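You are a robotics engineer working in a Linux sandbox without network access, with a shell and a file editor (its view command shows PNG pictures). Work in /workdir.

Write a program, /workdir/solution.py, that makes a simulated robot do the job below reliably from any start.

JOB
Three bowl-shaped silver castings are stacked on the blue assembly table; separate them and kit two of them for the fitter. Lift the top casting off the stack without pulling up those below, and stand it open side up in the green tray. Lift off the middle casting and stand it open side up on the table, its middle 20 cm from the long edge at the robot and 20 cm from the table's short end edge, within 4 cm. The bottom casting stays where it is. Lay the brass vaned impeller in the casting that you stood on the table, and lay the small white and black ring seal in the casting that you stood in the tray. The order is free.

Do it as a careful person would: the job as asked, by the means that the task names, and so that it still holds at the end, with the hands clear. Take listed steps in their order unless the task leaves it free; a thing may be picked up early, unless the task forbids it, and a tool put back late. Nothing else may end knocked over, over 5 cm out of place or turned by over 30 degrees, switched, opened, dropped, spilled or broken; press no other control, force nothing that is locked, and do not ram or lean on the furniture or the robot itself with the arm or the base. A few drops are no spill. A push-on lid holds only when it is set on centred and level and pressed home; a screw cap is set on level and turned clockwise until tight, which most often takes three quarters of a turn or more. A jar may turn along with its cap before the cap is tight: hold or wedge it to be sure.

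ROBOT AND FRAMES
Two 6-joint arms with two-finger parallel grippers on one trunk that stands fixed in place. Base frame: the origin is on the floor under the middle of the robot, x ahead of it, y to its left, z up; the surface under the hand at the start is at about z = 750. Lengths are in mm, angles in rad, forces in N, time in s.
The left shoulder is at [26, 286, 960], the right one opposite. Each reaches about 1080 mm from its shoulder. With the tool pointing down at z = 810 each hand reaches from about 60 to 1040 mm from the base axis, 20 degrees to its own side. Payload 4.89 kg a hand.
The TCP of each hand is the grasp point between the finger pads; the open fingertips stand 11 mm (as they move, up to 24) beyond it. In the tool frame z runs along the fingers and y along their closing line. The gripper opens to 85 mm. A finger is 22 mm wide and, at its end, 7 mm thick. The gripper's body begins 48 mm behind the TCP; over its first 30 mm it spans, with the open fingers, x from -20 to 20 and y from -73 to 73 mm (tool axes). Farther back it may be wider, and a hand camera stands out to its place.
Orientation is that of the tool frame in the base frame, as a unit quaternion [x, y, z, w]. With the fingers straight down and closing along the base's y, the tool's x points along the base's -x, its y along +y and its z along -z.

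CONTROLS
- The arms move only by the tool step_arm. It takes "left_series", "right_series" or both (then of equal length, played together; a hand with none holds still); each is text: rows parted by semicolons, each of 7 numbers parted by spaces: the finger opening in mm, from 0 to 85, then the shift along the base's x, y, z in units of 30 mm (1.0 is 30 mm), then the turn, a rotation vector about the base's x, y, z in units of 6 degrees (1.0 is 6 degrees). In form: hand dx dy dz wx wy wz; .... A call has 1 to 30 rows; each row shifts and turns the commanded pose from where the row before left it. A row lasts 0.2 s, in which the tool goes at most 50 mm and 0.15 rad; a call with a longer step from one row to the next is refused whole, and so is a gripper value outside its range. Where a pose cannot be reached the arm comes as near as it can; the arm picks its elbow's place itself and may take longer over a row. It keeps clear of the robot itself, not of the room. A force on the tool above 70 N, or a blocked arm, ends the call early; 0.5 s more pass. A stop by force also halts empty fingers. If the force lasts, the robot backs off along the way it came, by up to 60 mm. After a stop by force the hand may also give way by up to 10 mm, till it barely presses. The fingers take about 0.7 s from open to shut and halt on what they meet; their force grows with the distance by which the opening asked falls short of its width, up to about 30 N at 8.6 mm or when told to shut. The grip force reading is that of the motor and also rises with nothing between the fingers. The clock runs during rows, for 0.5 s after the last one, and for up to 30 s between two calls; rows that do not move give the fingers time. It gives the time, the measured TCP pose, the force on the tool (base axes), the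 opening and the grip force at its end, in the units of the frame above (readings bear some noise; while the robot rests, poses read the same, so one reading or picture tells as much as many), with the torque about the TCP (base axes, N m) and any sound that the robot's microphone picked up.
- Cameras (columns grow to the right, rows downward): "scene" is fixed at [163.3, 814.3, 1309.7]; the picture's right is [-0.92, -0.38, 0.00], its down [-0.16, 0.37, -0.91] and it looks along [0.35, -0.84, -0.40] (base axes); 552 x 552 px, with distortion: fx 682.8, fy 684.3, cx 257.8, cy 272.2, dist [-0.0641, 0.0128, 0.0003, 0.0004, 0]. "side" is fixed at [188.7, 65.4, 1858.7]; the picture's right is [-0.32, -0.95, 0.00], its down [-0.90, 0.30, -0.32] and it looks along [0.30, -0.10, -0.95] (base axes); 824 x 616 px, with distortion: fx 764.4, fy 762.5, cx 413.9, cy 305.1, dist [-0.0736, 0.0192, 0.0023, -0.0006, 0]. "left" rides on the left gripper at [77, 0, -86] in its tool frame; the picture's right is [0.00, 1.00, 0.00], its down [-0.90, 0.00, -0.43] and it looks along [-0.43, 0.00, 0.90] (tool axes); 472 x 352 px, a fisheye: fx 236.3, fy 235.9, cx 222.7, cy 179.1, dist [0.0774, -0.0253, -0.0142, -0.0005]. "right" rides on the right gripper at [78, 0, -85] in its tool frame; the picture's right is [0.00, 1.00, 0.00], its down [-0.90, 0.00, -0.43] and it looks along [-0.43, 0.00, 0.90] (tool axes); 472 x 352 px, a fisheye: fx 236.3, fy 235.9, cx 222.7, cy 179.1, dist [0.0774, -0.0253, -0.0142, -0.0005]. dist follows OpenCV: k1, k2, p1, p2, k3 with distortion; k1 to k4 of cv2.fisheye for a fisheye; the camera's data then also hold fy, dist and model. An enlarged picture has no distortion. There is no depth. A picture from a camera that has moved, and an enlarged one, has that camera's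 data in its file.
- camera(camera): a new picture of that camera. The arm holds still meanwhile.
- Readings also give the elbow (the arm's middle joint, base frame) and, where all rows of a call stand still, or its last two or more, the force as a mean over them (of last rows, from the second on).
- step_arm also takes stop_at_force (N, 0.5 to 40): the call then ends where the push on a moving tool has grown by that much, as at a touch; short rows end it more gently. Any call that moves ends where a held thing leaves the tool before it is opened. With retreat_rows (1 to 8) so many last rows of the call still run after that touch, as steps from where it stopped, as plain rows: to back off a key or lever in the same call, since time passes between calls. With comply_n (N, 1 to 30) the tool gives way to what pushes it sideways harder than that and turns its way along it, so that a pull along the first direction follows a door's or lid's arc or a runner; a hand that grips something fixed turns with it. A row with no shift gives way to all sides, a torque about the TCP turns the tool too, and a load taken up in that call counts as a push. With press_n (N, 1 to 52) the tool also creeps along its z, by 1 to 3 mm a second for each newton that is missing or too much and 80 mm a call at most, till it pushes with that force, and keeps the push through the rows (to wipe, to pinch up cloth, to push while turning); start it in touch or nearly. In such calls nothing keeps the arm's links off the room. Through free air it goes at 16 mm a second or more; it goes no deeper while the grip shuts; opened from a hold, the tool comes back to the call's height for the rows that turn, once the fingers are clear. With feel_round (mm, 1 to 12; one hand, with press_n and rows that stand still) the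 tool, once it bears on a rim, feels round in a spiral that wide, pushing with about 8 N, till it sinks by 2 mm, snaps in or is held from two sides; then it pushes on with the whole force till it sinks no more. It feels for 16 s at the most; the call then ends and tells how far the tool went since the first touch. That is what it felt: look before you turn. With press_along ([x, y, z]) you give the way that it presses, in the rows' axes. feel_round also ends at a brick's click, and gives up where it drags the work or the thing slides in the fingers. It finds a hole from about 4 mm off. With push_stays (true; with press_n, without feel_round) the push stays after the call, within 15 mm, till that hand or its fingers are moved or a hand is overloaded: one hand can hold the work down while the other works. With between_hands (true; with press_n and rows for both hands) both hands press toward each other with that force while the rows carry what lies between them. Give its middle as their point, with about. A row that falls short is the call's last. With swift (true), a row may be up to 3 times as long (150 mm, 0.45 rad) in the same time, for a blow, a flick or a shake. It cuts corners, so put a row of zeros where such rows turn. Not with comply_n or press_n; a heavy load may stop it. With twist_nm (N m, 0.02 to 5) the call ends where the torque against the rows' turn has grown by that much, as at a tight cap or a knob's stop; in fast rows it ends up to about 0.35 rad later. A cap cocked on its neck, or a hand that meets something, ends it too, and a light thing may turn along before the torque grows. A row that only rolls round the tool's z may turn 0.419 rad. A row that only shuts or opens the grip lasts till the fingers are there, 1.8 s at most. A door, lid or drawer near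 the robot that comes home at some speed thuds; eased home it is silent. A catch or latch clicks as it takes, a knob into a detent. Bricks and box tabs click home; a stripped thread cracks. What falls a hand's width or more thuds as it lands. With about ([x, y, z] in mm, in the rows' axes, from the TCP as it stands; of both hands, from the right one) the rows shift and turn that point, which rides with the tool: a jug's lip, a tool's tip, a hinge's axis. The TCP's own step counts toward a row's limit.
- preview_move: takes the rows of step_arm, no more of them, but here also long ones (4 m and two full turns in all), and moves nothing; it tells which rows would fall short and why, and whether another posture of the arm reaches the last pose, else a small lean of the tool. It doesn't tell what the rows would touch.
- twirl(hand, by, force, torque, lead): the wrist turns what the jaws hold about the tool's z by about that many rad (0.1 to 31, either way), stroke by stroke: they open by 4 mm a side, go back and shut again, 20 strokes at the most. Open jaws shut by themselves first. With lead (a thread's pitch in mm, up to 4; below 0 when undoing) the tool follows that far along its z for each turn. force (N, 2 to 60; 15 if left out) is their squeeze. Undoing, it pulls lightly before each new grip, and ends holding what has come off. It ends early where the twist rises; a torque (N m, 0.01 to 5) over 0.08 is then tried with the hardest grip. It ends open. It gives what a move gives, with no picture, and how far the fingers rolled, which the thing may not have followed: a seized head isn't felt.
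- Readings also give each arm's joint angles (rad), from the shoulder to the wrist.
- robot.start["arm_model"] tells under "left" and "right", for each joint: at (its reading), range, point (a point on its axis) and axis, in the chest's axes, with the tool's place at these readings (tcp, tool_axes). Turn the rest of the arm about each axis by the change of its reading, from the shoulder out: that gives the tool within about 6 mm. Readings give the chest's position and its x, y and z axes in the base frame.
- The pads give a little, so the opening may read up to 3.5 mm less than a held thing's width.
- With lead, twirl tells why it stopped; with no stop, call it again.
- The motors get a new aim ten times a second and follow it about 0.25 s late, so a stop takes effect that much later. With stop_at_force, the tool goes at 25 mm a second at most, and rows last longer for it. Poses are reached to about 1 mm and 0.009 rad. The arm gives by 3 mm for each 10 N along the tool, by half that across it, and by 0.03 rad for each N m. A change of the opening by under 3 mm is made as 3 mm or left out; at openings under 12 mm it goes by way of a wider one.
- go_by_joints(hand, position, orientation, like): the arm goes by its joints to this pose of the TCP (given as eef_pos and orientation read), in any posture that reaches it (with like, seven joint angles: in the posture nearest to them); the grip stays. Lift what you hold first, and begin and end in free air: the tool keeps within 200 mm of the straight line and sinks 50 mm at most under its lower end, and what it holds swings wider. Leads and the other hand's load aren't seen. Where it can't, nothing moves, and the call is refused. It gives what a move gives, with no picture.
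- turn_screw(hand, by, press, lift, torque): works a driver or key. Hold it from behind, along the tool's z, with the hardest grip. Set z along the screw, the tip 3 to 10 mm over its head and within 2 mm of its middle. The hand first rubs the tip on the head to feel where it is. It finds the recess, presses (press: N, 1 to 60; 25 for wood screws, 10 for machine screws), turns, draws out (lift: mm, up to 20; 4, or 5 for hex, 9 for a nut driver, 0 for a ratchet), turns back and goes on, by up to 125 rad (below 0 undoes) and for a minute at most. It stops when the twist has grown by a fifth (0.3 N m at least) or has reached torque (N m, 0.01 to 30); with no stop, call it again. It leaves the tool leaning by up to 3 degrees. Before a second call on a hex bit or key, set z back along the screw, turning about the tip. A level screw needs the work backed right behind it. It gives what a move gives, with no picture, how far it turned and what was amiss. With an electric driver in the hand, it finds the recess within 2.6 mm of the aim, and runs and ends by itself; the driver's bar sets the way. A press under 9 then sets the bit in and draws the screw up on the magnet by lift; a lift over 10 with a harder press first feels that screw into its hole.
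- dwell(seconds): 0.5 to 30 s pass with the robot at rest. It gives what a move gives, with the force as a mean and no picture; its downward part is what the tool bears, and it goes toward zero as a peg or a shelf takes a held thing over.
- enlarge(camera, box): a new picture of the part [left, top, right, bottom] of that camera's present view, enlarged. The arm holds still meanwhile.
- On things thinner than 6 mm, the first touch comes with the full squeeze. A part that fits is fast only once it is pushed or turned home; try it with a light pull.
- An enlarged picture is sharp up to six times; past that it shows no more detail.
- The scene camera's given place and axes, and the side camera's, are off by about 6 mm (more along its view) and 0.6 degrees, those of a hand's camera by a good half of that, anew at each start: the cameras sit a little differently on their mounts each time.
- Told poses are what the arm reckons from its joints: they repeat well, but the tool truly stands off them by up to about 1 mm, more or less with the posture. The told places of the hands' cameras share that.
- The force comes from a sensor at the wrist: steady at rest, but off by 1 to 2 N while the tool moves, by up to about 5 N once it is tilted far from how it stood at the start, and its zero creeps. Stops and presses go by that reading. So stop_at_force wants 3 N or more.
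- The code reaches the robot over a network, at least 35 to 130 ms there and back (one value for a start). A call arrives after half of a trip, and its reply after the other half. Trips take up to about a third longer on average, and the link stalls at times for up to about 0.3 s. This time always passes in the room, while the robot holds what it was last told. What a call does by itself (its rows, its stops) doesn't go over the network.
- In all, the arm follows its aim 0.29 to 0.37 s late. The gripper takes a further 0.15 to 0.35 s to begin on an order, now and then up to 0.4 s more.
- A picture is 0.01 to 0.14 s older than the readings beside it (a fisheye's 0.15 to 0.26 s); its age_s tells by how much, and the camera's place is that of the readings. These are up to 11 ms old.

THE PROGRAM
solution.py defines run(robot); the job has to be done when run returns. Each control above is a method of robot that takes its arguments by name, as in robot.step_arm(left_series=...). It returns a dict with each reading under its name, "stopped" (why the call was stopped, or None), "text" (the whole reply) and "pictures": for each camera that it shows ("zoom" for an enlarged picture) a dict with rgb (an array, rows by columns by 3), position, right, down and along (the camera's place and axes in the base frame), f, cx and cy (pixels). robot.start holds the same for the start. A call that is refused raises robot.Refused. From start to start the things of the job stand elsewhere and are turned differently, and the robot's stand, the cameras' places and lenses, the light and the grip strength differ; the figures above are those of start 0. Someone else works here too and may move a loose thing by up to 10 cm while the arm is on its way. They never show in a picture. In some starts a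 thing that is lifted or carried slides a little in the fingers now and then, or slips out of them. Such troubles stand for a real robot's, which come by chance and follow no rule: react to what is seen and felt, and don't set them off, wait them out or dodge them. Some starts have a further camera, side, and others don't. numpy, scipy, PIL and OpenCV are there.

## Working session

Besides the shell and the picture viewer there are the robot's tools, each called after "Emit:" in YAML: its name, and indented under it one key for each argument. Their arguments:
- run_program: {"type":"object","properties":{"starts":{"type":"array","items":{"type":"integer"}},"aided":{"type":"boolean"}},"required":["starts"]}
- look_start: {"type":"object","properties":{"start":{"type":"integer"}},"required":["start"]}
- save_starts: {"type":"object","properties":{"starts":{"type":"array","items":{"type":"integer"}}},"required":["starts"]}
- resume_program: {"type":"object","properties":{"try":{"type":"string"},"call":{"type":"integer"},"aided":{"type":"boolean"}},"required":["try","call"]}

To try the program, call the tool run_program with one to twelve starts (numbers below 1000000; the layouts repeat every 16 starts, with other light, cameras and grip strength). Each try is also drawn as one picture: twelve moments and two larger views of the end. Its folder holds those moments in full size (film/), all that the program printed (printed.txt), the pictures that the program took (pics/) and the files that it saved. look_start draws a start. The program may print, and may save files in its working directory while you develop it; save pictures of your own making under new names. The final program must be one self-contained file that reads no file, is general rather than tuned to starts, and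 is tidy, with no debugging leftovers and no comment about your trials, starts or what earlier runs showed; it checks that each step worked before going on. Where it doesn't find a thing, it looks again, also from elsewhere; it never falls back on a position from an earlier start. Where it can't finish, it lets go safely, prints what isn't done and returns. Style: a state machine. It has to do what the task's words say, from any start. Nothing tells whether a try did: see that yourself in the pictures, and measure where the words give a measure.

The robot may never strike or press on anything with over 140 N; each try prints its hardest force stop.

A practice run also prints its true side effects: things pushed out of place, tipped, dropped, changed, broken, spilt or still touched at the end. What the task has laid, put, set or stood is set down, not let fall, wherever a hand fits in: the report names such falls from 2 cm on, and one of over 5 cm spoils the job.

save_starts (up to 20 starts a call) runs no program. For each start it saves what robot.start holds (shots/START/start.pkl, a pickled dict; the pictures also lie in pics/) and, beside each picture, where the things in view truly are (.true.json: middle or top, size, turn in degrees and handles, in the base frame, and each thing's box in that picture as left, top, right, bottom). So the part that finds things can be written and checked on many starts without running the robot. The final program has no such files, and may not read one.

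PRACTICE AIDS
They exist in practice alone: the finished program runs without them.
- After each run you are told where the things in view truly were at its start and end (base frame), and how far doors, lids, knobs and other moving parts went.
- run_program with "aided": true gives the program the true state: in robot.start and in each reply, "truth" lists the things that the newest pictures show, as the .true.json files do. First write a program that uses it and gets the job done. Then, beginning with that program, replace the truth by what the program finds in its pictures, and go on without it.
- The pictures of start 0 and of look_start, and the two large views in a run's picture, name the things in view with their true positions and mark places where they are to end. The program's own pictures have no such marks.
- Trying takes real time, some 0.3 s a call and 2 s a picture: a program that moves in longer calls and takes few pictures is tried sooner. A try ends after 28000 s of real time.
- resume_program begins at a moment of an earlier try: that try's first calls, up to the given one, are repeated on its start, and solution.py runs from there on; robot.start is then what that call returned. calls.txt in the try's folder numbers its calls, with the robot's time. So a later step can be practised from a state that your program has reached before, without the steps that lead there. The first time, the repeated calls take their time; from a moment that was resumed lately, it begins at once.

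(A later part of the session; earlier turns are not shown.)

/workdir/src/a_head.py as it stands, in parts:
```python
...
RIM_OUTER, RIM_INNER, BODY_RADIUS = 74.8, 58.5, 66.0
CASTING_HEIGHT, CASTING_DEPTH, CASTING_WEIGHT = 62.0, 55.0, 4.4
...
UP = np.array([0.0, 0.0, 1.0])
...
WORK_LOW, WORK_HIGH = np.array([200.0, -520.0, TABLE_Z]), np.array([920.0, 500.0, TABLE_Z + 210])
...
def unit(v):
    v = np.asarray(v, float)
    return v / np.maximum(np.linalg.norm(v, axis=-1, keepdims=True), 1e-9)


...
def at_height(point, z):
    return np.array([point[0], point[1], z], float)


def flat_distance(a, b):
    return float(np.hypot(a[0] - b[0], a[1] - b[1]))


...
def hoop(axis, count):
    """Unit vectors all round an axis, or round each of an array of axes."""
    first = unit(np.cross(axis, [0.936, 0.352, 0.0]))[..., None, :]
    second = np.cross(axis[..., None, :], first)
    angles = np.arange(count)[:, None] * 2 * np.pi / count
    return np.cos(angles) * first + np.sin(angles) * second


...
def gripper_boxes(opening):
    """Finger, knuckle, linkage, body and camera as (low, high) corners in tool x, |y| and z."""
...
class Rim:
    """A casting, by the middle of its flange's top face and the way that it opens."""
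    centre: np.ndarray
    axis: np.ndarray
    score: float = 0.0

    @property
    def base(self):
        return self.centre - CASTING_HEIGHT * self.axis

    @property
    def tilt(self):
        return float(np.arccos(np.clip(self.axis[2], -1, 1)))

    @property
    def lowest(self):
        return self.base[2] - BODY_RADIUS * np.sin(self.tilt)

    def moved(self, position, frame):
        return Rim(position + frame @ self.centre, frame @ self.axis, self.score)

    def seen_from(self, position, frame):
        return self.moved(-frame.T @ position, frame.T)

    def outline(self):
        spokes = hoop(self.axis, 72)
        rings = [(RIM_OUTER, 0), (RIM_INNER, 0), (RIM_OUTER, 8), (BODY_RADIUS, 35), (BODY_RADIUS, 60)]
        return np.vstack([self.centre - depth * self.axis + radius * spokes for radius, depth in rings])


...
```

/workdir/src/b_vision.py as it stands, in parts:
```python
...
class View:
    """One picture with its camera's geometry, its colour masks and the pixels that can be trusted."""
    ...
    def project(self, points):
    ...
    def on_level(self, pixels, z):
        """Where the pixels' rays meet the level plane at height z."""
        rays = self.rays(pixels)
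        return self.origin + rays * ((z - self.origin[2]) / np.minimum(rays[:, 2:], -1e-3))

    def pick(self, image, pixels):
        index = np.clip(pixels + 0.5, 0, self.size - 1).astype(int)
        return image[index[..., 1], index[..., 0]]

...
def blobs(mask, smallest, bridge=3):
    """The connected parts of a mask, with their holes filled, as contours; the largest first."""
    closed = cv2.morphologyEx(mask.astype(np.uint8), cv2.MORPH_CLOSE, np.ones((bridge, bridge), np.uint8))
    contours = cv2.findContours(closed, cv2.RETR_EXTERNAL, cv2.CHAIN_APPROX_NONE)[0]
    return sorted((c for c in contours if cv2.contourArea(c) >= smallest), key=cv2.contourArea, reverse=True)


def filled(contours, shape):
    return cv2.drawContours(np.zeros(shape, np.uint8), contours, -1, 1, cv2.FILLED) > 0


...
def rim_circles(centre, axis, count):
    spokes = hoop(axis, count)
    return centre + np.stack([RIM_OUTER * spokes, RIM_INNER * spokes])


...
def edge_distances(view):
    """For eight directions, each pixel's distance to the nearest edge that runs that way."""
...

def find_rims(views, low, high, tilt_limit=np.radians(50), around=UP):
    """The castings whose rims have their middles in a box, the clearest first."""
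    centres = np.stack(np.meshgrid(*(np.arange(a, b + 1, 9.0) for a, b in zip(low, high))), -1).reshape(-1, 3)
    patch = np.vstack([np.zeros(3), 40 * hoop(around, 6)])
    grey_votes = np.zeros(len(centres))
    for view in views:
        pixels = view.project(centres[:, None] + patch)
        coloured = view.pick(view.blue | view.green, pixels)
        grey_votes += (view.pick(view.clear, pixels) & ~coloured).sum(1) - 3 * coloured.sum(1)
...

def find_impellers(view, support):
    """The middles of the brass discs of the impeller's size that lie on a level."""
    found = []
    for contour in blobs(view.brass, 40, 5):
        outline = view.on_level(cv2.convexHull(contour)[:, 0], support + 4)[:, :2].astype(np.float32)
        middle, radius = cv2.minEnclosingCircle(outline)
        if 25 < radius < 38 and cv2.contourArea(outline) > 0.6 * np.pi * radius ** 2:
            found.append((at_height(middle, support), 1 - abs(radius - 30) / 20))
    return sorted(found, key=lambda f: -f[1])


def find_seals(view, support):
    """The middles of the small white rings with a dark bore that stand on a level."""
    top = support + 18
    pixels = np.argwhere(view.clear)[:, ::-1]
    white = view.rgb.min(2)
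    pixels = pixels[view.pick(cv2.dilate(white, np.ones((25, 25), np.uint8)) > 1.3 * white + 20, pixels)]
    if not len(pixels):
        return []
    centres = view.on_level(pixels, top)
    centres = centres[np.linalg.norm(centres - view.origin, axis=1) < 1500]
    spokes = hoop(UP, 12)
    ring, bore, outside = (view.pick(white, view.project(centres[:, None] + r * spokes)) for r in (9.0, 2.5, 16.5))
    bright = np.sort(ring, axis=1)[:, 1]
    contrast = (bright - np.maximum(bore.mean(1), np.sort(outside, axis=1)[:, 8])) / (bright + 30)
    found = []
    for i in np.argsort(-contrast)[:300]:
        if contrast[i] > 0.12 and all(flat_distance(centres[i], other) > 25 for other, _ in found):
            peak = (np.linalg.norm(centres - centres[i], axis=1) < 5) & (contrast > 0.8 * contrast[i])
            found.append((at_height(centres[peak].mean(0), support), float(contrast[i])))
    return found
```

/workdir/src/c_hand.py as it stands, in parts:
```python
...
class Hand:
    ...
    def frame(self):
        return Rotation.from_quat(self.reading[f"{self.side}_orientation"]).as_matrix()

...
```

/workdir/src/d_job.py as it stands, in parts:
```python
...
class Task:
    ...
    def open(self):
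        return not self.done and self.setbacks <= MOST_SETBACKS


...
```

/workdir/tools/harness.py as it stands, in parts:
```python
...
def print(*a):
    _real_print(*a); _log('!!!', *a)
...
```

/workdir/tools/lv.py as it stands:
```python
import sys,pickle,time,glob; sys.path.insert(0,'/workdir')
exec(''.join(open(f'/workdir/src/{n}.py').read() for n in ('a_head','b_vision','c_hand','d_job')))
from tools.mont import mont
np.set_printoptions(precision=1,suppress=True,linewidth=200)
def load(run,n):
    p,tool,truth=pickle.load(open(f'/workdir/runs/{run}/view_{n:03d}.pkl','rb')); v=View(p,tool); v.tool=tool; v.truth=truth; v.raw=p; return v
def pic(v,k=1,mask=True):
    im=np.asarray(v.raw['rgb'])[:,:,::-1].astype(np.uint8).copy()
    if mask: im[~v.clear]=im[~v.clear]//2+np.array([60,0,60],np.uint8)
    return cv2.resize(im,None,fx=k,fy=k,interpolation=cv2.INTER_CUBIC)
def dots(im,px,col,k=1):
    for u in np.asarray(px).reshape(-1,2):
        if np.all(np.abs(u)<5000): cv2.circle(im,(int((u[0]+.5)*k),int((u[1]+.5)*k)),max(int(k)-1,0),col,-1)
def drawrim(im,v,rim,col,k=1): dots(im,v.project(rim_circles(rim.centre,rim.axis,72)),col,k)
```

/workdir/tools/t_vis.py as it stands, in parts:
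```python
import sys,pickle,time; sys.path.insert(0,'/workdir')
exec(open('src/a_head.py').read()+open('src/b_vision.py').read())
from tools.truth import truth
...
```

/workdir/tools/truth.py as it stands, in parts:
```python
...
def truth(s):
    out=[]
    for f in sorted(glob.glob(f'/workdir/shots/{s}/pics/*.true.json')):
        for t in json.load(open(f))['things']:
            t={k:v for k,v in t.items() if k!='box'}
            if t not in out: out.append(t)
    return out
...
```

View /workdir/v/a.png

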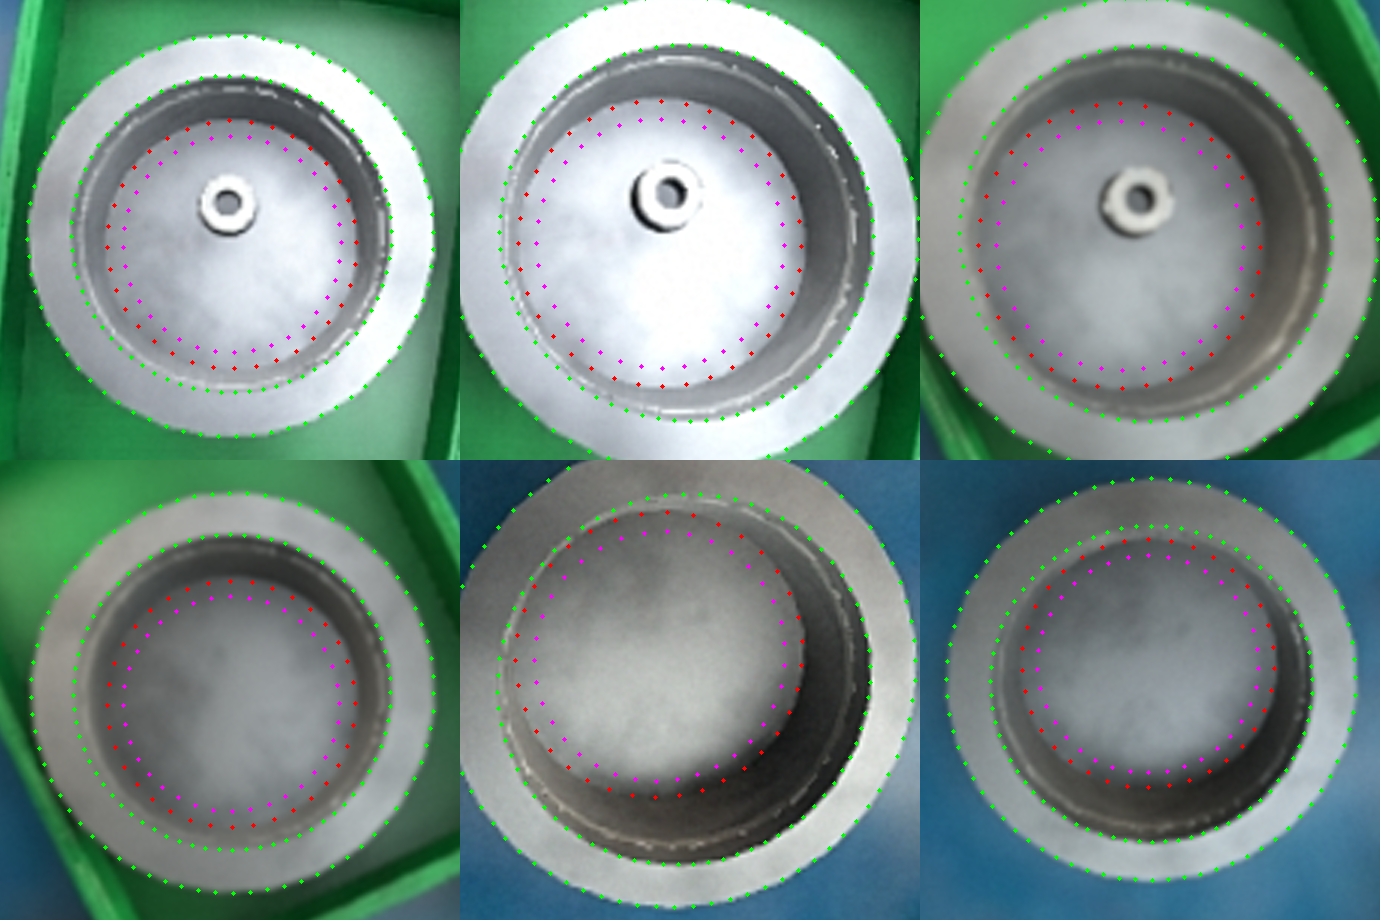

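```bash
cd /workdir && python3 - <<'E'
s=open('src/b_vision.py').read()
a=s.index('def find_rims('); b=s.index('def find_impellers(')
s=s[:a]+'''def match_rims(views, axes, centres, spacing):
    """Tries each axis with its row of centres on the pictures' edges and refines the likeliest poses.

    Gives the rims that were found, the clearest first."""
    merit = np.zeros(centres.shape[:2])
    for view in views:
        distances = edge_distances(view)
        coloured = view.blue | view.green
        for row, axis, middles in zip(merit, axes, centres):
            pixels = view.project(rim_circles(np.zeros(3), axis, 16)[:, None] + middles[:, None])
            along = np.roll(pixels, -1, 2) - np.roll(pixels, 1, 2)
            ways = np.round(np.arctan2(along[..., 1], along[..., 0]) * 8 / np.pi).astype(int) % 8
            index = np.clip(pixels + 0.5, 0, view.size - 1).astype(int)
            slack = 0.9 * spacing * view.focal[0] / np.linalg.norm(middles - view.origin, axis=1)[:, None]
            closeness = np.maximum(1 - distances[index[..., 1], index[..., 0], ways] / slack, 0)
            score = closeness.mean((0, 2)) - 0.5 * view.pick(coloured, pixels.mean(0)).mean(1)
            row += score * np.clip(unit(view.origin - middles) @ axis, 0, 0.7)

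    seeds = []
    for a, c in zip(*np.unravel_index(np.argsort(-merit, axis=None)[:1500], merit.shape)):
        seed = Rim(centres[a, c], axes[a])
        if len(seeds) < 30 and all(max(np.linalg.norm(seed.centre - other.centre),
                                       50 * np.linalg.norm(seed.axis - other.axis)) > 1.55 * spacing for other in seeds):
            seeds.append(seed)
    rims = []
    for rim in sorted((refine_rim(views, seed) for seed in seeds), key=lambda r: -r.score):
        if all(np.linalg.norm(rim.centre - other.centre) > 100 for other in rims):
            rims.append(rim)
    return rims


def lattice(low, high, spacing):
    return np.stack(np.meshgrid(*(np.arange(a, b + 1, spacing) for a, b in zip(low, high))), -1).reshape(-1, len(low))


def find_rims(views, low, high):
    """The castings that open upward and whose rims have their middles in a box."""
    centres = lattice(low, high, 9.0)
    patch = np.vstack([np.zeros(3), 40 * hoop(UP, 6)])
    grey_votes = np.zeros(len(centres))
    for view in views:
        pixels = view.project(centres[:, None] + patch)
        coloured = view.pick(view.blue | view.green, pixels)
        grey_votes += (view.pick(view.clear, pixels) & ~coloured).sum(1) - 3 * coloured.sum(1)
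    order = np.argsort(-grey_votes)[:2500]
    centres = centres[order[grey_votes[order] >= 5]]
    if not len(centres):
        return []
    axes = np.vstack([UP] + [np.cos(tilt) * UP + np.sin(tilt) * hoop(UP, int(36 * np.sin(tilt)))
                             for tilt in np.radians([10, 20, 30, 40, 50])])
    return match_rims(views, axes, np.broadcast_to(centres, (len(axes), *centres.shape)), 9.0)


def find_held_rim(view, load, position, frame):
    """A held casting, sought among the poses that it can take by swinging and sliding in the fingers."""
    seen = refine_rim([view], load.moved(position, frame))
    if seen.score > 0.85:
        return seen
    swings = Rotation.from_rotvec(np.radians(lattice([-15, -40, 0], [15, 40, 0], 5.0)))
    centres = swings.apply(load.centre.copy())[:, None] + lattice([-12, -8, -8], [12, 8, 16], 4.0)
    rims = match_rims([view], swings.apply(load.axis.copy()) @ frame.T, position + centres @ frame.T, 4.0)
    return max(rims + [seen], key=lambda rim: rim.score)


'''+s[b:]
s=s.rstrip('\n')+'''


def find_on_floor(view, rim):
    """The middles and sizes of the things on a casting's floor, which shows no detail by itself."""
    def disc(centre, radius):
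        return filled([view.project(centre + radius * hoop(rim.axis, 36)).round().astype(np.int32)], view.clear.shape)

    floor = rim.centre - CASTING_DEPTH * rim.axis
    brightness = view.rgb.mean(2)
    smooth = cv2.medianBlur(brightness.astype(np.uint8), 25).astype(float)
    marks = np.abs(brightness - smooth) > 0.07 * (smooth + 40)
    marks &= disc(floor, 49) & disc(rim.centre, RIM_INNER - 5) & view.clear
    found = []
    for contour in blobs(marks, 12, 9):
        middle, radius = cv2.minEnclosingCircle(view.on_level(contour[:, 0], floor[2] + 12)[:, :2].astype(np.float32))
        found.append((at_height(middle, floor[2]), radius, cv2.contourArea(contour)))
    return found


'''
open('src/b_vision.py','w').write(s)
E
cat > tools/t_floor.py <<'E'
exec(open('/workdir/tools/lv.py').read())
for run in sys.argv[1:]:
    for f in sorted(glob.glob(f'runs/{run}/view_*.pkl')):
        v=load(run,int(f[-7:-4]))
        if not v.fisheye: continue
        for t in v.truth:
            if t['name'].startswith('vol') and t['tilt']<3:
                c=np.array(t['centre'])+[0,0,31]
                if any(o is not t and o['name'].startswith('vol') and 0<o['centre'][2]-t['centre'][2]<150 and flat_distance(o['centre'],c)<50 for o in v.truth): continue
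                r=max((refine_rim([v],Rim(c+d,UP)) for d in ([0,0,0],[5,0,0],[-5,0,0],[0,5,0],[0,-5,0])),key=lambda r:r.score)
                if r.score<0.6: continue
                ins=[(o['name'][:5],np.array(o['centre'])) for o in v.truth if o['name'][:5] in('brass','shaft') and flat_distance(o['centre'],c)<55 and o['centre'][2]<790]
                got=find_on_floor(v,r)
                if ins or got: print(run,f[-7:-4],'d%.0f'%np.linalg.norm(c-v.origin),[n for n,_ in ins],[((p-ins[0][1])[:2] if ins else (p-c)[:2],round(q),a) for p,q,a in got])
E
python3 tools/t_floor.py 006_start0 007_start1 007_start2 007_start3 007_start6 | sed 's/array//g' | grep -v brass
python3 - <<'E'
exec(open('/workdir/tools/lv.py').read())
import re
from scipy.spatial.transform import Rotation
v0=load('007_start3',20); L=Rim(np.array([561.3,-33.2,919.4+22]),unit([-.29,.51,.81])).seen_from(*v0.tool[:2])
for n in (20,22,26):
    v=load('007_start3',n); t=time.time(); r=find_held_rim(v,L,*v.tool[:2]); print(r, r.centre-31*r.axis, np.degrees(r.tilt), v.truth[0]['centre'],v.truth[0]['tilt'],time.time()-t)
rng=np.random.default_rng(0); v=v0; T=find_held_rim(v,L,*v.tool[:2]).seen_from(*v.tool[:2])
for k in range(12):
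    R=Rotation.from_rotvec(np.radians([rng.uniform(-10,10),rng.uniform(-35,35),0])); L2=Rim(R.apply(T.centre)+rng.uniform([-8,-5,-12],[8,5,4]),R.apply(T.axis))
    r=find_held_rim(v,L2,*v.tool[:2]); print(round(r.score,2),r.seen_from(*v.tool[:2]).centre-T.centre,end=' | ')
E
```

```text
006_start0 033 d261 [] [(([ 34. , -23.6]), 4, 15.0)]
006_start0 052 d139 [] [(([ 18.3, -11. ]), 5, 24.0)]
006_start0 063 d262 [] [(([31.3, 17.4]), 7, 27.0), (([12.8, 41.2]), 9, 16.0)]
006_start0 063 d341 [] [(([20.5, 21.2]), 12, 41.5), (([-27.3, -14.7]), 10, 36.0), (([ 31.6, -12.3]), 11, 27.5), (([-44.8,  15.2]), 11, 24.0)]
006_start0 065 d217 [] [(([27.3, 16.1]), 8, 56.0), (([-33.3, -39. ]), 11, 15.5)]
006_start0 065 d339 [] [(([25.7,  5.1]), 12, 57.5)]
006_start0 067 d330 [] [(([34.1, 13.9]), 12, 12.5)]
006_start0 067 d257 [] [(([22.6, 30.1]), 9, 62.5), (([37. ,  5.7]), 7, 29.5)]
006_start0 069 d273 [] [(([28.2, 18.7]), 17, 18.0)]
006_start0 069 d219 [] [(([24.3, 25.7]), 9, 66.0)]
006_start0 072 d407 [] [(([-2.4, -2.3]), 12, 41.5)]
006_start0 081 d258 [] [(([29.8, -6.5]), 10, 76.0), (([-35. , -17.4]), 34, 52.0), (([11.3, 39.6]), 9, 35.5), (([34.4, 17.7]), 5, 19.5)]
006_start0 081 d340 [] [(([23.1, 16.8]), 13, 73.5), (([ 30.7, -11.8]), 12, 38.0), (([-27.8, -14.5]), 11, 31.0), (([-45.8,  14.3]), 11, 24.0)]
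006_start0 083 d218 [] [(([29.5, 23. ]), 10, 43.0)]
006_start0 083 d340 [] [(([23.6,  8.9]), 16, 66.0), (([-10.6,  32.4]), 7, 14.0)]
006_start0 085 d160 [] [(([-11.2,  -2.6]), 7, 13.0)]
006_start0 092 d340 [] [(([23.5, 17.4]), 11, 74.0), (([29.7, -8.5]), 15, 37.0), (([-28.5, -14.2]), 11, 27.0), (([-13.5,   0.2]), 5, 14.0)]
006_start0 094 d340 [] [(([23.3,  7.9]), 16, 70.5)]
006_start0 098 d249 [] [(([22.3, 33.5]), 14, 32.0)]
006_start0 107 d259 [] [(([ -8.7, -37.8]), 4, 14.5)]
006_start0 118 d260 ['shaft'] [(([1.6, 0.7]), 15, 335.0), (([ 30.6, -39.9]), 5, 23.0), (([-11.2, -51.3]), 3, 13.5)]
006_start0 120 d219 ['shaft'] [(([0.9, 0.7]), 15, 486.0)]
006_start0 124 d581 ['shaft'] []
006_start0 124 d340 [] [(([21.6, 15.6]), 13, 65.5), (([ 30.7, -12.6]), 12, 31.5), (([-27.1, -15. ]), 11, 24.5), (([-46.5,  13.5]), 11, 23.5)]
006_start0 126 d340 [] [(([28.7,  1.9]), 10, 27.0)]
007_start1 041 d461 [] [(([15.4, 10.4]), 33, 160.0), (([-36.5,  25.9]), 10, 22.0)]
007_start1 043 d454 [] [(([-6.6, 18.9]), 33, 205.5)]
007_start1 054 d141 [] [(([ 14. , -12.1]), 4, 15.0)]
007_start1 065 d262 [] [(([14.4, 36.2]), 16, 94.5), (([32.1,  9.9]), 11, 52.5), (([ 27.2, -15.7]), 4, 12.5)]
007_start1 065 d345 [] [(([23.1,  5.4]), 27, 163.5), (([-8.6, 33.3]), 9, 34.0), (([-46.6,  14.4]), 9, 14.5)]
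007_start1 067 d220 [] [(([27.3, 21.2]), 8, 85.5), (([ 9.8, 39.7]), 13, 83.0), (([35., -3.]), 4, 14.0)]
007_start1 067 d345 [] [(([24.3,  9.9]), 17, 111.5)]
007_start1 069 d419 [] [(([-2.1, 13.8]), 21, 29.5)]
007_start1 069 d332 [] [(([13.8,  9.8]), 26, 70.0), (([  4. , -26.5]), 7, 16.0)]
007_start1 069 d258 [] [(([22.2, 32.4]), 7, 40.5), (([35.3,  6.2]), 7, 29.5)]
007_start1 071 d422 [] [(([ 2.4, 20.5]), 28, 124.0)]
007_start1 071 d275 [] [(([24.7, 19.3]), 17, 37.0)]
007_start1 071 d221 [] [(([26.2, 20.4]), 22, 111.0)]
007_start1 074 d364 [] [(([-10.2, -15.5]), 19, 107.0)]
007_start1 074 d304 [] [(([-4.5, 38.4]), 10, 30.0)]
007_start1 083 d260 [] [(([17.6, 29. ]), 22, 133.0), (([-30.2, -38. ]), 16, 33.0), (([ 26.9, -14.2]), 4, 12.0)]
007_start1 083 d344 [] [(([21.5, 18.6]), 13, 106.5), (([-9.8, 33.9]), 9, 40.5), (([32.5, -7.4]), 15, 34.0), (([-45.3,  14.6]), 10, 19.5)]
007_start1 085 d219 [] [(([14.3, 32.3]), 20, 145.0), (([33.8,  2.2]), 10, 31.0)]
007_start1 085 d345 [] [(([24.3, 11. ]), 16, 96.0), (([-38.9,  18.2]), 7, 20.5)]
007_start1 087 d163 [] [(([-23. ,  -0.1]), 3, 16.0)]
007_start1 087 d280 [] [(([22.2,  9.1]), 14, 55.5)]
007_start1 094 d345 [] [(([22.5,  3.6]), 25, 151.0), (([-45.2,  14.8]), 11, 24.5), (([-14.6,  37.9]), 8, 24.0)]
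007_start1 096 d345 [] [(([24. ,  9.5]), 16, 101.5)]
007_start1 100 d265 [] [(([10.5, 37.1]), 10, 28.5)]
007_start1 120 d264 ['shaft'] [(([2.2, 4.3]), 18, 363.0)]
007_start1 122 d225 ['shaft'] [(([-3. ,  0.8]), 13, 332.0)]
007_start1 126 d700 ['shaft'] [(([ 0.1, -2.1]), 40, 155.5)]
007_start1 126 d494 [] [(([19.9,  8.3]), 37, 150.5)]
007_start1 129 d478 ['shaft'] [(([10.1, -2.2]), 33, 390.5), (([ 22.5, -53. ]), 10, 22.5)]
007_start1 129 d465 [] [(([27.6, 18.2]), 28, 101.0), (([ -4.4, -33.3]), 25, 57.5)]
007_start1 131 d462 ['shaft'] [(([ 5.3, -4.6]), 39, 519.0)]
007_start1 131 d441 [] [(([-0.7,  4.8]), 49, 170.5), (([ -4.7, -29. ]), 31, 90.0)]
007_start1 134 d604 ['shaft'] [(([ 0.2, -7.2]), 40, 353.5)]
007_start1 134 d446 [] [(([25.4,  3.4]), 29, 120.0)]
007_start1 136 d585 ['shaft'] [(([-4.8, -6.5]), 39, 351.5)]
007_start1 136 d453 [] [(([32.1,  3.2]), 8, 21.5)]
007_start1 139 d515 ['shaft'] [(([ 7. , -2.3]), 31, 237.0)]
007_start1 142 d724 ['shaft'] [(([-4.2, -2.9]), 35, 111.0)]
007_start1 147 d596 ['shaft'] []
007_start1 147 d345 [] [(([19.6, 20. ]), 13, 87.0), (([-13. ,  36.7]), 9, 30.0), (([ 33.7, -11.3]), 9, 21.0), (([-46.1,  15.3]), 9, 17.0)]
007_start1 149 d344 [] [(([24.7,  8.8]), 15, 102.5)]
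007_start2 022 d140 [] [(([ 0. , 26.5]), 4, 20.0)]
007_start2 065 d261 [] [(([18.7, 27.1]), 22, 124.5), (([ 30.6, -10.7]), 10, 70.5)]
007_start2 065 d344 [] [(([24.1, -1. ]), 26, 184.5), (([-22.7, -19.2]), 8, 18.5), (([-43.3,  12.9]), 9, 18.0), (([-9.2, 34. ]), 9, 14.5)]
007_start2 067 d216 [] [(([16. , 35.2]), 11, 102.0), (([33.8, 14.2]), 7, 60.0)]
007_start2 067 d342 [] [(([28.3,  8.6]), 19, 75.0)]
007_start2 069 d323 [] [(([26.5,  6.2]), 19, 58.5), (([ 10.3, -29.7]), 5, 17.0)]
007_start2 069 d253 [] [(([39.3, -0.3]), 9, 45.5), (([23.3, 29. ]), 8, 35.0)]
007_start2 071 d267 [] [(([28.5, 15.6]), 17, 42.0)]
007_start2 071 d217 [] [(([26.2, 23.2]), 7, 67.5), (([37.5,  2.6]), 5, 27.0)]
007_start2 074 d319 [] [(([-17.3, -42.2]), 8, 16.0)]
007_start2 083 d256 [] [(([ 32. , -10.9]), 11, 97.5), (([-30.4, -35.6]), 22, 62.0), (([11.9, 37.2]), 9, 50.0), (([31.5, 22.3]), 8, 21.0), (([-52.4,  -5.2]), 12, 14.0)]
007_start2 083 d341 [] [(([23.9,  2.1]), 28, 195.5), (([-42.9,  11.4]), 9, 14.5)]
007_start2 085 d215 [] [(([14.1, 31.3]), 13, 77.0), (([32. , 13.4]), 7, 60.0)]
007_start2 085 d341 [] [(([27.4,  0.9]), 16, 107.5)]
007_start2 087 d158 [] [(([ -7.9, -10.1]), 9, 13.0)]
007_start2 087 d277 [] [(([19.3, 18. ]), 6, 12.5)]
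007_start2 094 d341 [] [(([21.3, -0.1]), 28, 157.5), (([-42.7,   9. ]), 7, 14.5)]
007_start2 096 d341 [] [(([29.8,  4.2]), 14, 79.0)]
007_start2 100 d307 [] [(([ 6. , 35.6]), 9, 21.0)]
007_start2 109 d384 [] [(([-16.4,  27.7]), 13, 16.5)]
007_start2 113 d173 [] [(([-33.4,  21.1]), 7, 31.0), (([41.8, 13. ]), 2, 12.5)]
007_start2 120 d262 ['shaft'] [(([0.5, 1.2]), 13, 288.5)]
007_start2 122 d222 ['shaft'] [(([-0.8,  0.9]), 14, 414.0)]
007_start2 126 d565 ['shaft'] []
007_start2 126 d341 [] [(([24. ,  1.4]), 28, 161.5), (([-43.4,  13. ]), 8, 16.5)]
007_start2 128 d342 [] [(([27.5,  2.6]), 16, 138.5)]
007_start3 069 d261 [] [(([ 29.3, -23.6]), 5, 16.5)]
007_start3 071 d217 [] [(([  0.8, -40.1]), 5, 23.0)]
007_start3 075 d533 [] [(([13.6, 14.7]), 32, 178.5)]
007_start3 077 d525 [] [(([ 7.4, 16.2]), 28, 93.0)]
007_start3 099 d262 [] [(([22.1, 29.7]), 25, 112.0), (([32.2, -6.6]), 10, 59.5)]
007_start3 099 d342 [] [(([25.8,  6.4]), 27, 154.5), (([-43.6,  15.1]), 9, 16.5)]
007_start3 101 d217 [] [(([32. , 19.3]), 8, 81.5), (([ 3.5, 44.6]), 8, 47.5), (([20.5, 36.3]), 6, 29.0), (([ 30.6, -14.4]), 5, 26.5), (([39.3,  1.4]), 9, 15.0)]
007_start3 101 d339 [] [(([27. ,  8.5]), 16, 78.5)]
007_start3 103 d492 [] [(([2.8, 9.3]), 30, 64.0)]
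007_start3 103 d328 [] [(([29.2, 10.8]), 16, 61.5)]
007_start3 103 d257 [] [(([25. , 31.8]), 9, 54.0), (([39.1,  8.7]), 5, 21.5)]
007_start3 105 d271 [] [(([28.5, 20.2]), 17, 35.0)]
007_start3 105 d217 [] [(([28.7, 29.4]), 11, 75.0), (([38.8,  3.6]), 5, 13.0)]
007_start3 127 d258 [] [(([26.4, 12.2]), 29, 240.0), (([-28.6, -31.3]), 22, 14.5)]
007_start3 127 d340 [] [(([27.3,  5.3]), 25, 189.5), (([-3.5, 35.6]), 7, 23.0), (([-43.8,  14.1]), 9, 21.5)]
007_start3 129 d217 [] [(([19.1, 29.9]), 25, 167.0), (([ 30.3, -14. ]), 5, 20.5)]
007_start3 129 d339 [] [(([28.3,  8.5]), 15, 105.0), (([-38.6,  15.8]), 7, 12.5)]
007_start3 131 d159 [] [(([-12.2,   1.8]), 8, 28.0)]
007_start3 138 d339 [] [(([24.8,  4.6]), 26, 179.0), (([-1.3, 32.3]), 7, 23.0), (([-43.3,  11.3]), 9, 18.5)]
007_start3 140 d340 [] [(([26.9,  8.5]), 17, 112.0)]
007_start3 144 d282 [] [(([-1.2, 33.6]), 9, 19.0), (([34.4,  0.4]), 5, 12.0)]
007_start3 157 d165 [] [(([-37.6,  24.1]), 6, 37.5)]
007_start3 164 d256 ['shaft'] [(([-12. ,  -0.2]), 20, 339.0)]
007_start3 166 d216 ['shaft'] [(([-5.2, -2.2]), 15, 404.5), (([  6.7, -52.2]), 3, 17.0), (([14.1, 24. ]), 3, 12.0)]
007_start3 170 d340 [] [(([27.1,  5.6]), 26, 176.5), (([-42.7,  14.7]), 9, 17.5), (([-3.1, 37.3]), 5, 15.0)]
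007_start3 172 d339 [] [(([28.8,  9.4]), 15, 69.5)]
007_start6 022 d139 [] [(([25.3, -4.9]), 5, 12.0)]
007_start6 039 d484 [] [(([-24.7,  30.3]), 18, 35.0)]
007_start6 041 d485 [] [(([-16.9,  19.4]), 15, 32.5), (([15. ,  4.4]), 15, 30.5)]
007_start6 063 d262 [] [(([10.3, 37.9]), 13, 78.5), (([29.8, 18.4]), 10, 59.0), (([ 27.5, -15. ]), 4, 16.5)]
007_start6 063 d347 [] [(([18.8,  4.4]), 27, 135.5), (([-47. ,  12.1]), 10, 14.5)]
007_start6 065 d225 [] [(([22.6, 22.4]), 17, 116.0), (([-1.2, 41.6]), 7, 13.5)]
007_start6 065 d349 [] [(([21.7,  8.8]), 16, 82.5), (([-38.3,  17.9]), 10, 19.5)]
007_start6 067 d334 [] [(([29.7, 11.5]), 14, 27.0), (([ -0.6, -30.8]), 9, 24.5)]
007_start6 067 d263 [] [(([19.1, 27. ]), 9, 62.0), (([33.3,  5.3]), 6, 21.5)]
007_start6 069 d454 [] [(([ 1.6, 17.6]), 21, 29.0)]
007_start6 069 d278 [] [(([25.4, 17.6]), 17, 27.5)]
007_start6 069 d225 [] [(([20. , 25.7]), 11, 73.5)]
007_start6 072 d276 [] [(([23.5, 20.4]), 6, 17.5), (([-8.5, 41.7]), 6, 13.5)]
007_start6 084 d279 [] [(([-5.7, 40.9]), 9, 19.0), (([19.1, 17.9]), 7, 12.5)]
007_start6 093 d266 [] [(([ 9.6, 36.8]), 12, 81.0), (([26.6, -8.9]), 11, 70.5), (([-33.6, -35.8]), 21, 32.5), (([27.1, 15.1]), 8, 23.5)]
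007_start6 093 d351 [] [(([17.8,  3.3]), 27, 197.5), (([-47. ,  13.2]), 10, 15.5), (([-21.1,  34.1]), 9, 14.0)]
007_start6 095 d225 [] [(([27.6, 14.8]), 8, 72.5), (([ 27.6, -16.1]), 6, 38.0), (([ 1.7, 40.2]), 6, 28.0)]
007_start6 095 d348 [] [(([23.2,  8.6]), 16, 90.0)]
007_start6 097 d167 [] [(([-13.1,  -3.8]), 12, 129.0)]
007_start6 104 d349 [] [(([18.4,  2. ]), 26, 204.5), (([-47.4,  10.3]), 9, 20.5)]
007_start6 106 d349 [] [(([19.9,  2.8]), 15, 97.0), (([-42. ,  14.4]), 7, 21.0)]
007_start6 110 d325 [] [(([28.6, 14.7]), 5, 13.5)]
007_start6 130 d261 ['shaft'] [(([-0.3, -0.9]), 14, 317.5)]
007_start6 132 d221 ['shaft'] [(([0.2, 2.2]), 17, 449.0)]
007_start6 136 d625 ['shaft'] []
007_start6 136 d349 [] [(([17.9,  3.2]), 27, 184.5), (([-47.7,  11.1]), 9, 20.0), (([-16. ,  35.1]), 8, 19.0)]
007_start6 138 d349 [] [(([22.6,  8.5]), 15, 83.5)]
Rim(centre=array([564.7, -38. , 940.5]), axis=array([-0.3,  0.5,  0.8]), score=np.float64(0.95)) [573.9 -54.4 915.9] 37.43907770835647 [570.0, -50.0, 919.0] 37 0.41354870796203613
Rim(centre=array([739.2, 253. , 902.4]), axis=array([-0.1,  0.1,  1. ]), score=np.float64(0.975609756097561)) [741.7 248.5 871.9] 9.44119004176864 [739.0, 252.0, 876.0] 10 0.39633965492248535
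Rim(centre=array([722.4, 227.8, 913.8]), axis=array([0. , 0.1, 1. ]), score=np.float64(0.975)) [721.8 223.6 883.1] 7.863431995953299 [720.0, 226.0, 889.0] 8 0.40099620819091797
0.95 [-0.   0.1  0.2] | 0.95 [ 0.  -0.1 -0.2] | 0.95 [-0.   0.1  0.1] | 0.95 [-0.   0.1  0.1] | 0.95 [-0.   0.1  0.1] | 0.95 [-0.   0.1  0.2] | 0.95 [-0.   0.2  0.3] | 0.95 [0. 0. 0.] | 0.95 [-0.1  0.2  0.3] | 0.95 [0.  0.1 0. ] | 0.95 [0. 0. 0.] | 0.95 [-0.   0.1  0.2] | 
```

```bash
cd /workdir && cat > tools/t_floor.py <<'E'
exec(open('/workdir/tools/lv.py').read())
pos,neg=[],[]
for run in sys.argv[1:]:
    for f in sorted(glob.glob(f'runs/{run}/view_*.pkl')):
        v=load(run,int(f[-7:-4]))
        if not v.fisheye: continue
        for t in v.truth:
            if t['name'].startswith('vol') and t['tilt']<3 and t['centre'][2]<790:
                c=np.array(t['centre'])+[0,0,31]
                if any(o is not t and o['name'].startswith('vol') and 0<o['centre'][2]-t['centre'][2]<150 and flat_distance(o['centre'],c)<50 for o in v.truth): continue
                d=np.linalg.norm(c-v.origin)
                if not 200<d<500: continue
                r=max((refine_rim([v],Rim(c+d,UP)) for d in ([0,0,0],[5,0,0],[-5,0,0],[0,5,0],[0,-5,0])),key=lambda r:r.score)
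                if r.score<0.7: continue
                ins=[o['name'][:5] for o in v.truth if o['name'][:5] in('brass','shaft') and flat_distance(o['centre'],c)<55 and o['centre'][2]<790]
                if 'brass' in ins: continue
                disc=lambda centre,radius: filled([v.project(centre + radius * hoop(r.axis, 36)).round().astype(np.int32)], v.clear.shape)
                g=disc(r.centre-55*r.axis,48)&disc(r.centre,50)&v.clear
                if g.sum()<50: continue
                b=v.rgb.mean(2); out=[]
                for k in (7,13):
                    cl=cv2.morphologyEx(b,cv2.MORPH_CLOSE,cv2.getStructuringElement(cv2.MORPH_ELLIPSE,(k,k)))
                    out.append(np.sort(((cl-b)/(cl+40))[g])[-8])
                (pos if ins else neg).append((round(d),*np.round(out,3).tolist(),run[-6:]+f[-8:-4]))
print('pos',[p[:3] for p in sorted(pos,key=lambda p:p[2])][:14]); print('neg close',sorted([n for n in neg if n[0]<300],key=lambda p:-p[2])[:5]); print('neg far',sorted([n for n in neg if n[0]>=300],key=lambda p:-p[2])[:5])
E
python3 tools/t_floor.py 006_start0 007_start1 007_start2 007_start3 007_start6
```

```text
pos [(262, 0.3199999928474426, 0.3580000102519989), (256, 0.19300000369548798, 0.3610000014305115), (260, 0.1860000044107437, 0.453000009059906), (264, 0.35199999809265137, 0.492000013589859), (261, 0.33500000834465027, 0.4950000047683716), (216, 0.41100001335144043, 0.5080000162124634), (219, 0.3619999885559082, 0.5400000214576721), (478, 0.5239999890327454, 0.5440000295639038), (462, 0.5619999766349792, 0.5899999737739563), (222, 0.5849999785423279, 0.6169999837875366), (225, 0.6309999823570251, 0.6639999747276306), (221, 0.6380000114440918, 0.6930000185966492)]
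neg close [(256, 0.03700000047683716, 0.11900000274181366, 'start2_083'), (260, 0.020999999716877937, 0.10700000077486038, 'start1_083'), (266, 0.028999999165534973, 0.10499999672174454, 'start6_093'), (258, 0.020999999716877937, 0.09700000286102295, 'start0_081'), (262, 0.02500000037252903, 0.08799999952316284, 'start1_065')]
neg far [(441, 0.06499999761581421, 0.21799999475479126, 'start1_131'), (465, 0.061000000685453415, 0.16200000047683716, 'start1_129'), (446, 0.04500000178813934, 0.12999999523162842, 'start1_134'), (323, 0.03999999910593033, 0.0689999982714653, 'start2_069'), (334, 0.03200000151991844, 0.06300000101327896, 'start6_067')]
```

```bash
cd /workdir && python3 - <<'E'
s=open('src/b_vision.py').read()
a=s.index('def find_seals(')
s=s[:a]+'''def find_upright_seals(view, support):
    """The middles of the small white rings with a dark bore that stand on a level."""
    pixels = np.argwhere(view.clear)[:, ::-1]
    white = view.rgb.min(2)
    pixels = pixels[view.pick(cv2.dilate(white, np.ones((25, 25), np.uint8)) > 1.3 * white + 20, pixels)]
    if not len(pixels):
        return []
    centres = view.on_level(pixels, support + 18)
    centres = centres[np.linalg.norm(centres - view.origin, axis=1) < 1500]
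    spokes = hoop(UP, 12)
    ring, bore, outside = (view.pick(white, view.project(centres[:, None] + r * spokes)) for r in (9.0, 2.5, 16.5))
    bright = np.sort(ring, axis=1)[:, 1]
    contrast = (bright - np.maximum(bore.mean(1), np.sort(outside, axis=1)[:, 8])) / (bright + 30)
    found = []
    for i in np.argsort(-contrast)[:300]:
        if contrast[i] > 0.12 and all(flat_distance(centres[i], other) > 25 for other, _ in found):
            peak = (np.linalg.norm(centres - centres[i], axis=1) < 5) & (contrast > 0.8 * contrast[i])
            found.append((at_height(centres[peak].mean(0), support), float(contrast[i])))
    return found


def find_tumbled_seals(view, support):
    """The middles of the partly black, colourless specks of the seal's size on blue or green ground."""
    ground = view.blue | view.green
    value = view.rgb.max(2)
    speckled = (view.clear & ~ground & ~view.brass).astype(np.uint8)
    labels, stats = cv2.connectedComponentsWithStats(cv2.morphologyEx(speckled, cv2.MORPH_CLOSE, np.ones((3, 3), np.uint8)))[1:3]
    found = []
    for label in np.flatnonzero((stats[:, cv2.CC_STAT_AREA] > 30) & (stats[:, cv2.CC_STAT_AREA] < 4000)):
        pixels = np.argwhere(labels == label)[:, ::-1]
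        outline = view.on_level(cv2.convexHull(pixels)[:, 0], support + 11)[:, :2].astype(np.float32)
        middle, radius = cv2.minEnclosingCircle(outline)
        around = view.project(at_height(middle, support + 11) + (radius + 8) * hoop(UP, 24))
        if (10 < radius < 22 and cv2.contourArea(outline) > 0.5 * np.pi * radius ** 2 and view.pick(ground, around).mean() > 0.6
                and np.percentile(view.pick(value, pixels), 10) < 0.55 * np.median(view.pick(value, around))):
            found.append((at_height(middle, support), 0.1))
    return found


def find_seals(view, support):
    return find_upright_seals(view, support) + find_tumbled_seals(view, support)


def find_seals_inside(view, rim):
    """The seal on a casting's floor, which has its colour but, by itself, no sharp dark lines."""
    def disc(centre, radius):
        return filled([view.project(centre + radius * hoop(rim.axis, 36)).round().astype(np.int32)], view.clear.shape)

    brightness = view.rgb.mean(2)
    smooth = cv2.morphologyEx(brightness, cv2.MORPH_CLOSE, cv2.getStructuringElement(cv2.MORPH_ELLIPSE, (13, 13)))
    near_brass = cv2.dilate(view.brass.astype(np.uint8), np.ones((11, 11), np.uint8)) > 0
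    open_floor = disc(rim.floor, 48) & disc(rim.centre, 50) & view.clear & ~near_brass
    darkness = open_floor * (smooth - brightness) / (smooth + 40)
    if (darkness > 0.27).sum() < 8:
        return []
    marks = view.on_level(np.argwhere(darkness > 0.16)[:, ::-1], rim.floor[2] + 14)
    darkest = view.on_level(np.argwhere(darkness == darkness.max())[:1, ::-1], rim.floor[2] + 14)
    marks = marks[np.linalg.norm(marks - darkest, axis=1) < 30]
    return [(at_height(cv2.minEnclosingCircle(marks[:, :2].astype(np.float32))[0], rim.floor[2]), 0.2)]


def find_impellers_inside(view, rim):
    return [found for found in find_impellers(view, rim.floor[2]) if flat_distance(found[0], rim.floor) < RIM_INNER]


'''
open('src/b_vision.py','w').write(s)
s=open('src/a_head.py').read()
s=s.replace('''    @property
    def tilt(self):''','''    @property
    def floor(self):
        return self.centre - CASTING_DEPTH * self.axis

    @property
    def tilt(self):''')
open('src/a_head.py','w').write(s)
E
python3 - <<'E'
exec(open('/workdir/tools/lv.py').read())
from tools.truth import truth
hit=miss=0; fp=[]; errs=[]
def test(v,seal,tag):
    global hit,miss
    g=[p for p,_ in find_tumbled_seals(v,750) if np.all(p[:2]>WORK_LOW[:2]) and np.all(p[:2]<WORK_HIGH[:2])]
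    for p in g:
        if seal is not None and flat_distance(p,seal)<25: hit+=1; errs.append(flat_distance(p,seal))
        else: fp.append((tag,p[:2].round().tolist()))
for run in ('006_start0','007_start1','007_start2','007_start3','007_start6'):
    seal=None
    for f in sorted(glob.glob(f'runs/{run}/view_*.pkl')):
        v=load(run,int(f[-7:-4])); s=[t['centre'] for t in v.truth if t['name']=='shaft seal']; seal=s[0] if s else seal
        test(v,seal,run[-6:]+f[-8:-4])
for s in range(48):
    st=pickle.load(open(f'shots/{s}/start.pkl','rb')); T=sum((truth(s%16+k) for k in (0,16,32)),[]); seal=[t['centre'] for t in T if t['name']=='shaft seal'][0]
    for h in('left','right'):
        test(View(st['pictures'][h],(np.array(st[h+'_eef_pos']),Rotation.from_quat(st[h+'_orientation']).as_matrix(),gripper_boxes(st[h+'_finger_gap'])[:3])),seal,f's{s}{h}')
print(hit,np.percentile(errs,[50,90,100]),len(fp),fp[:20])
E
```

```text
28 [ 4.5  8.  10.8] 1 [('start1_143', [345.0, 497.0])]
```

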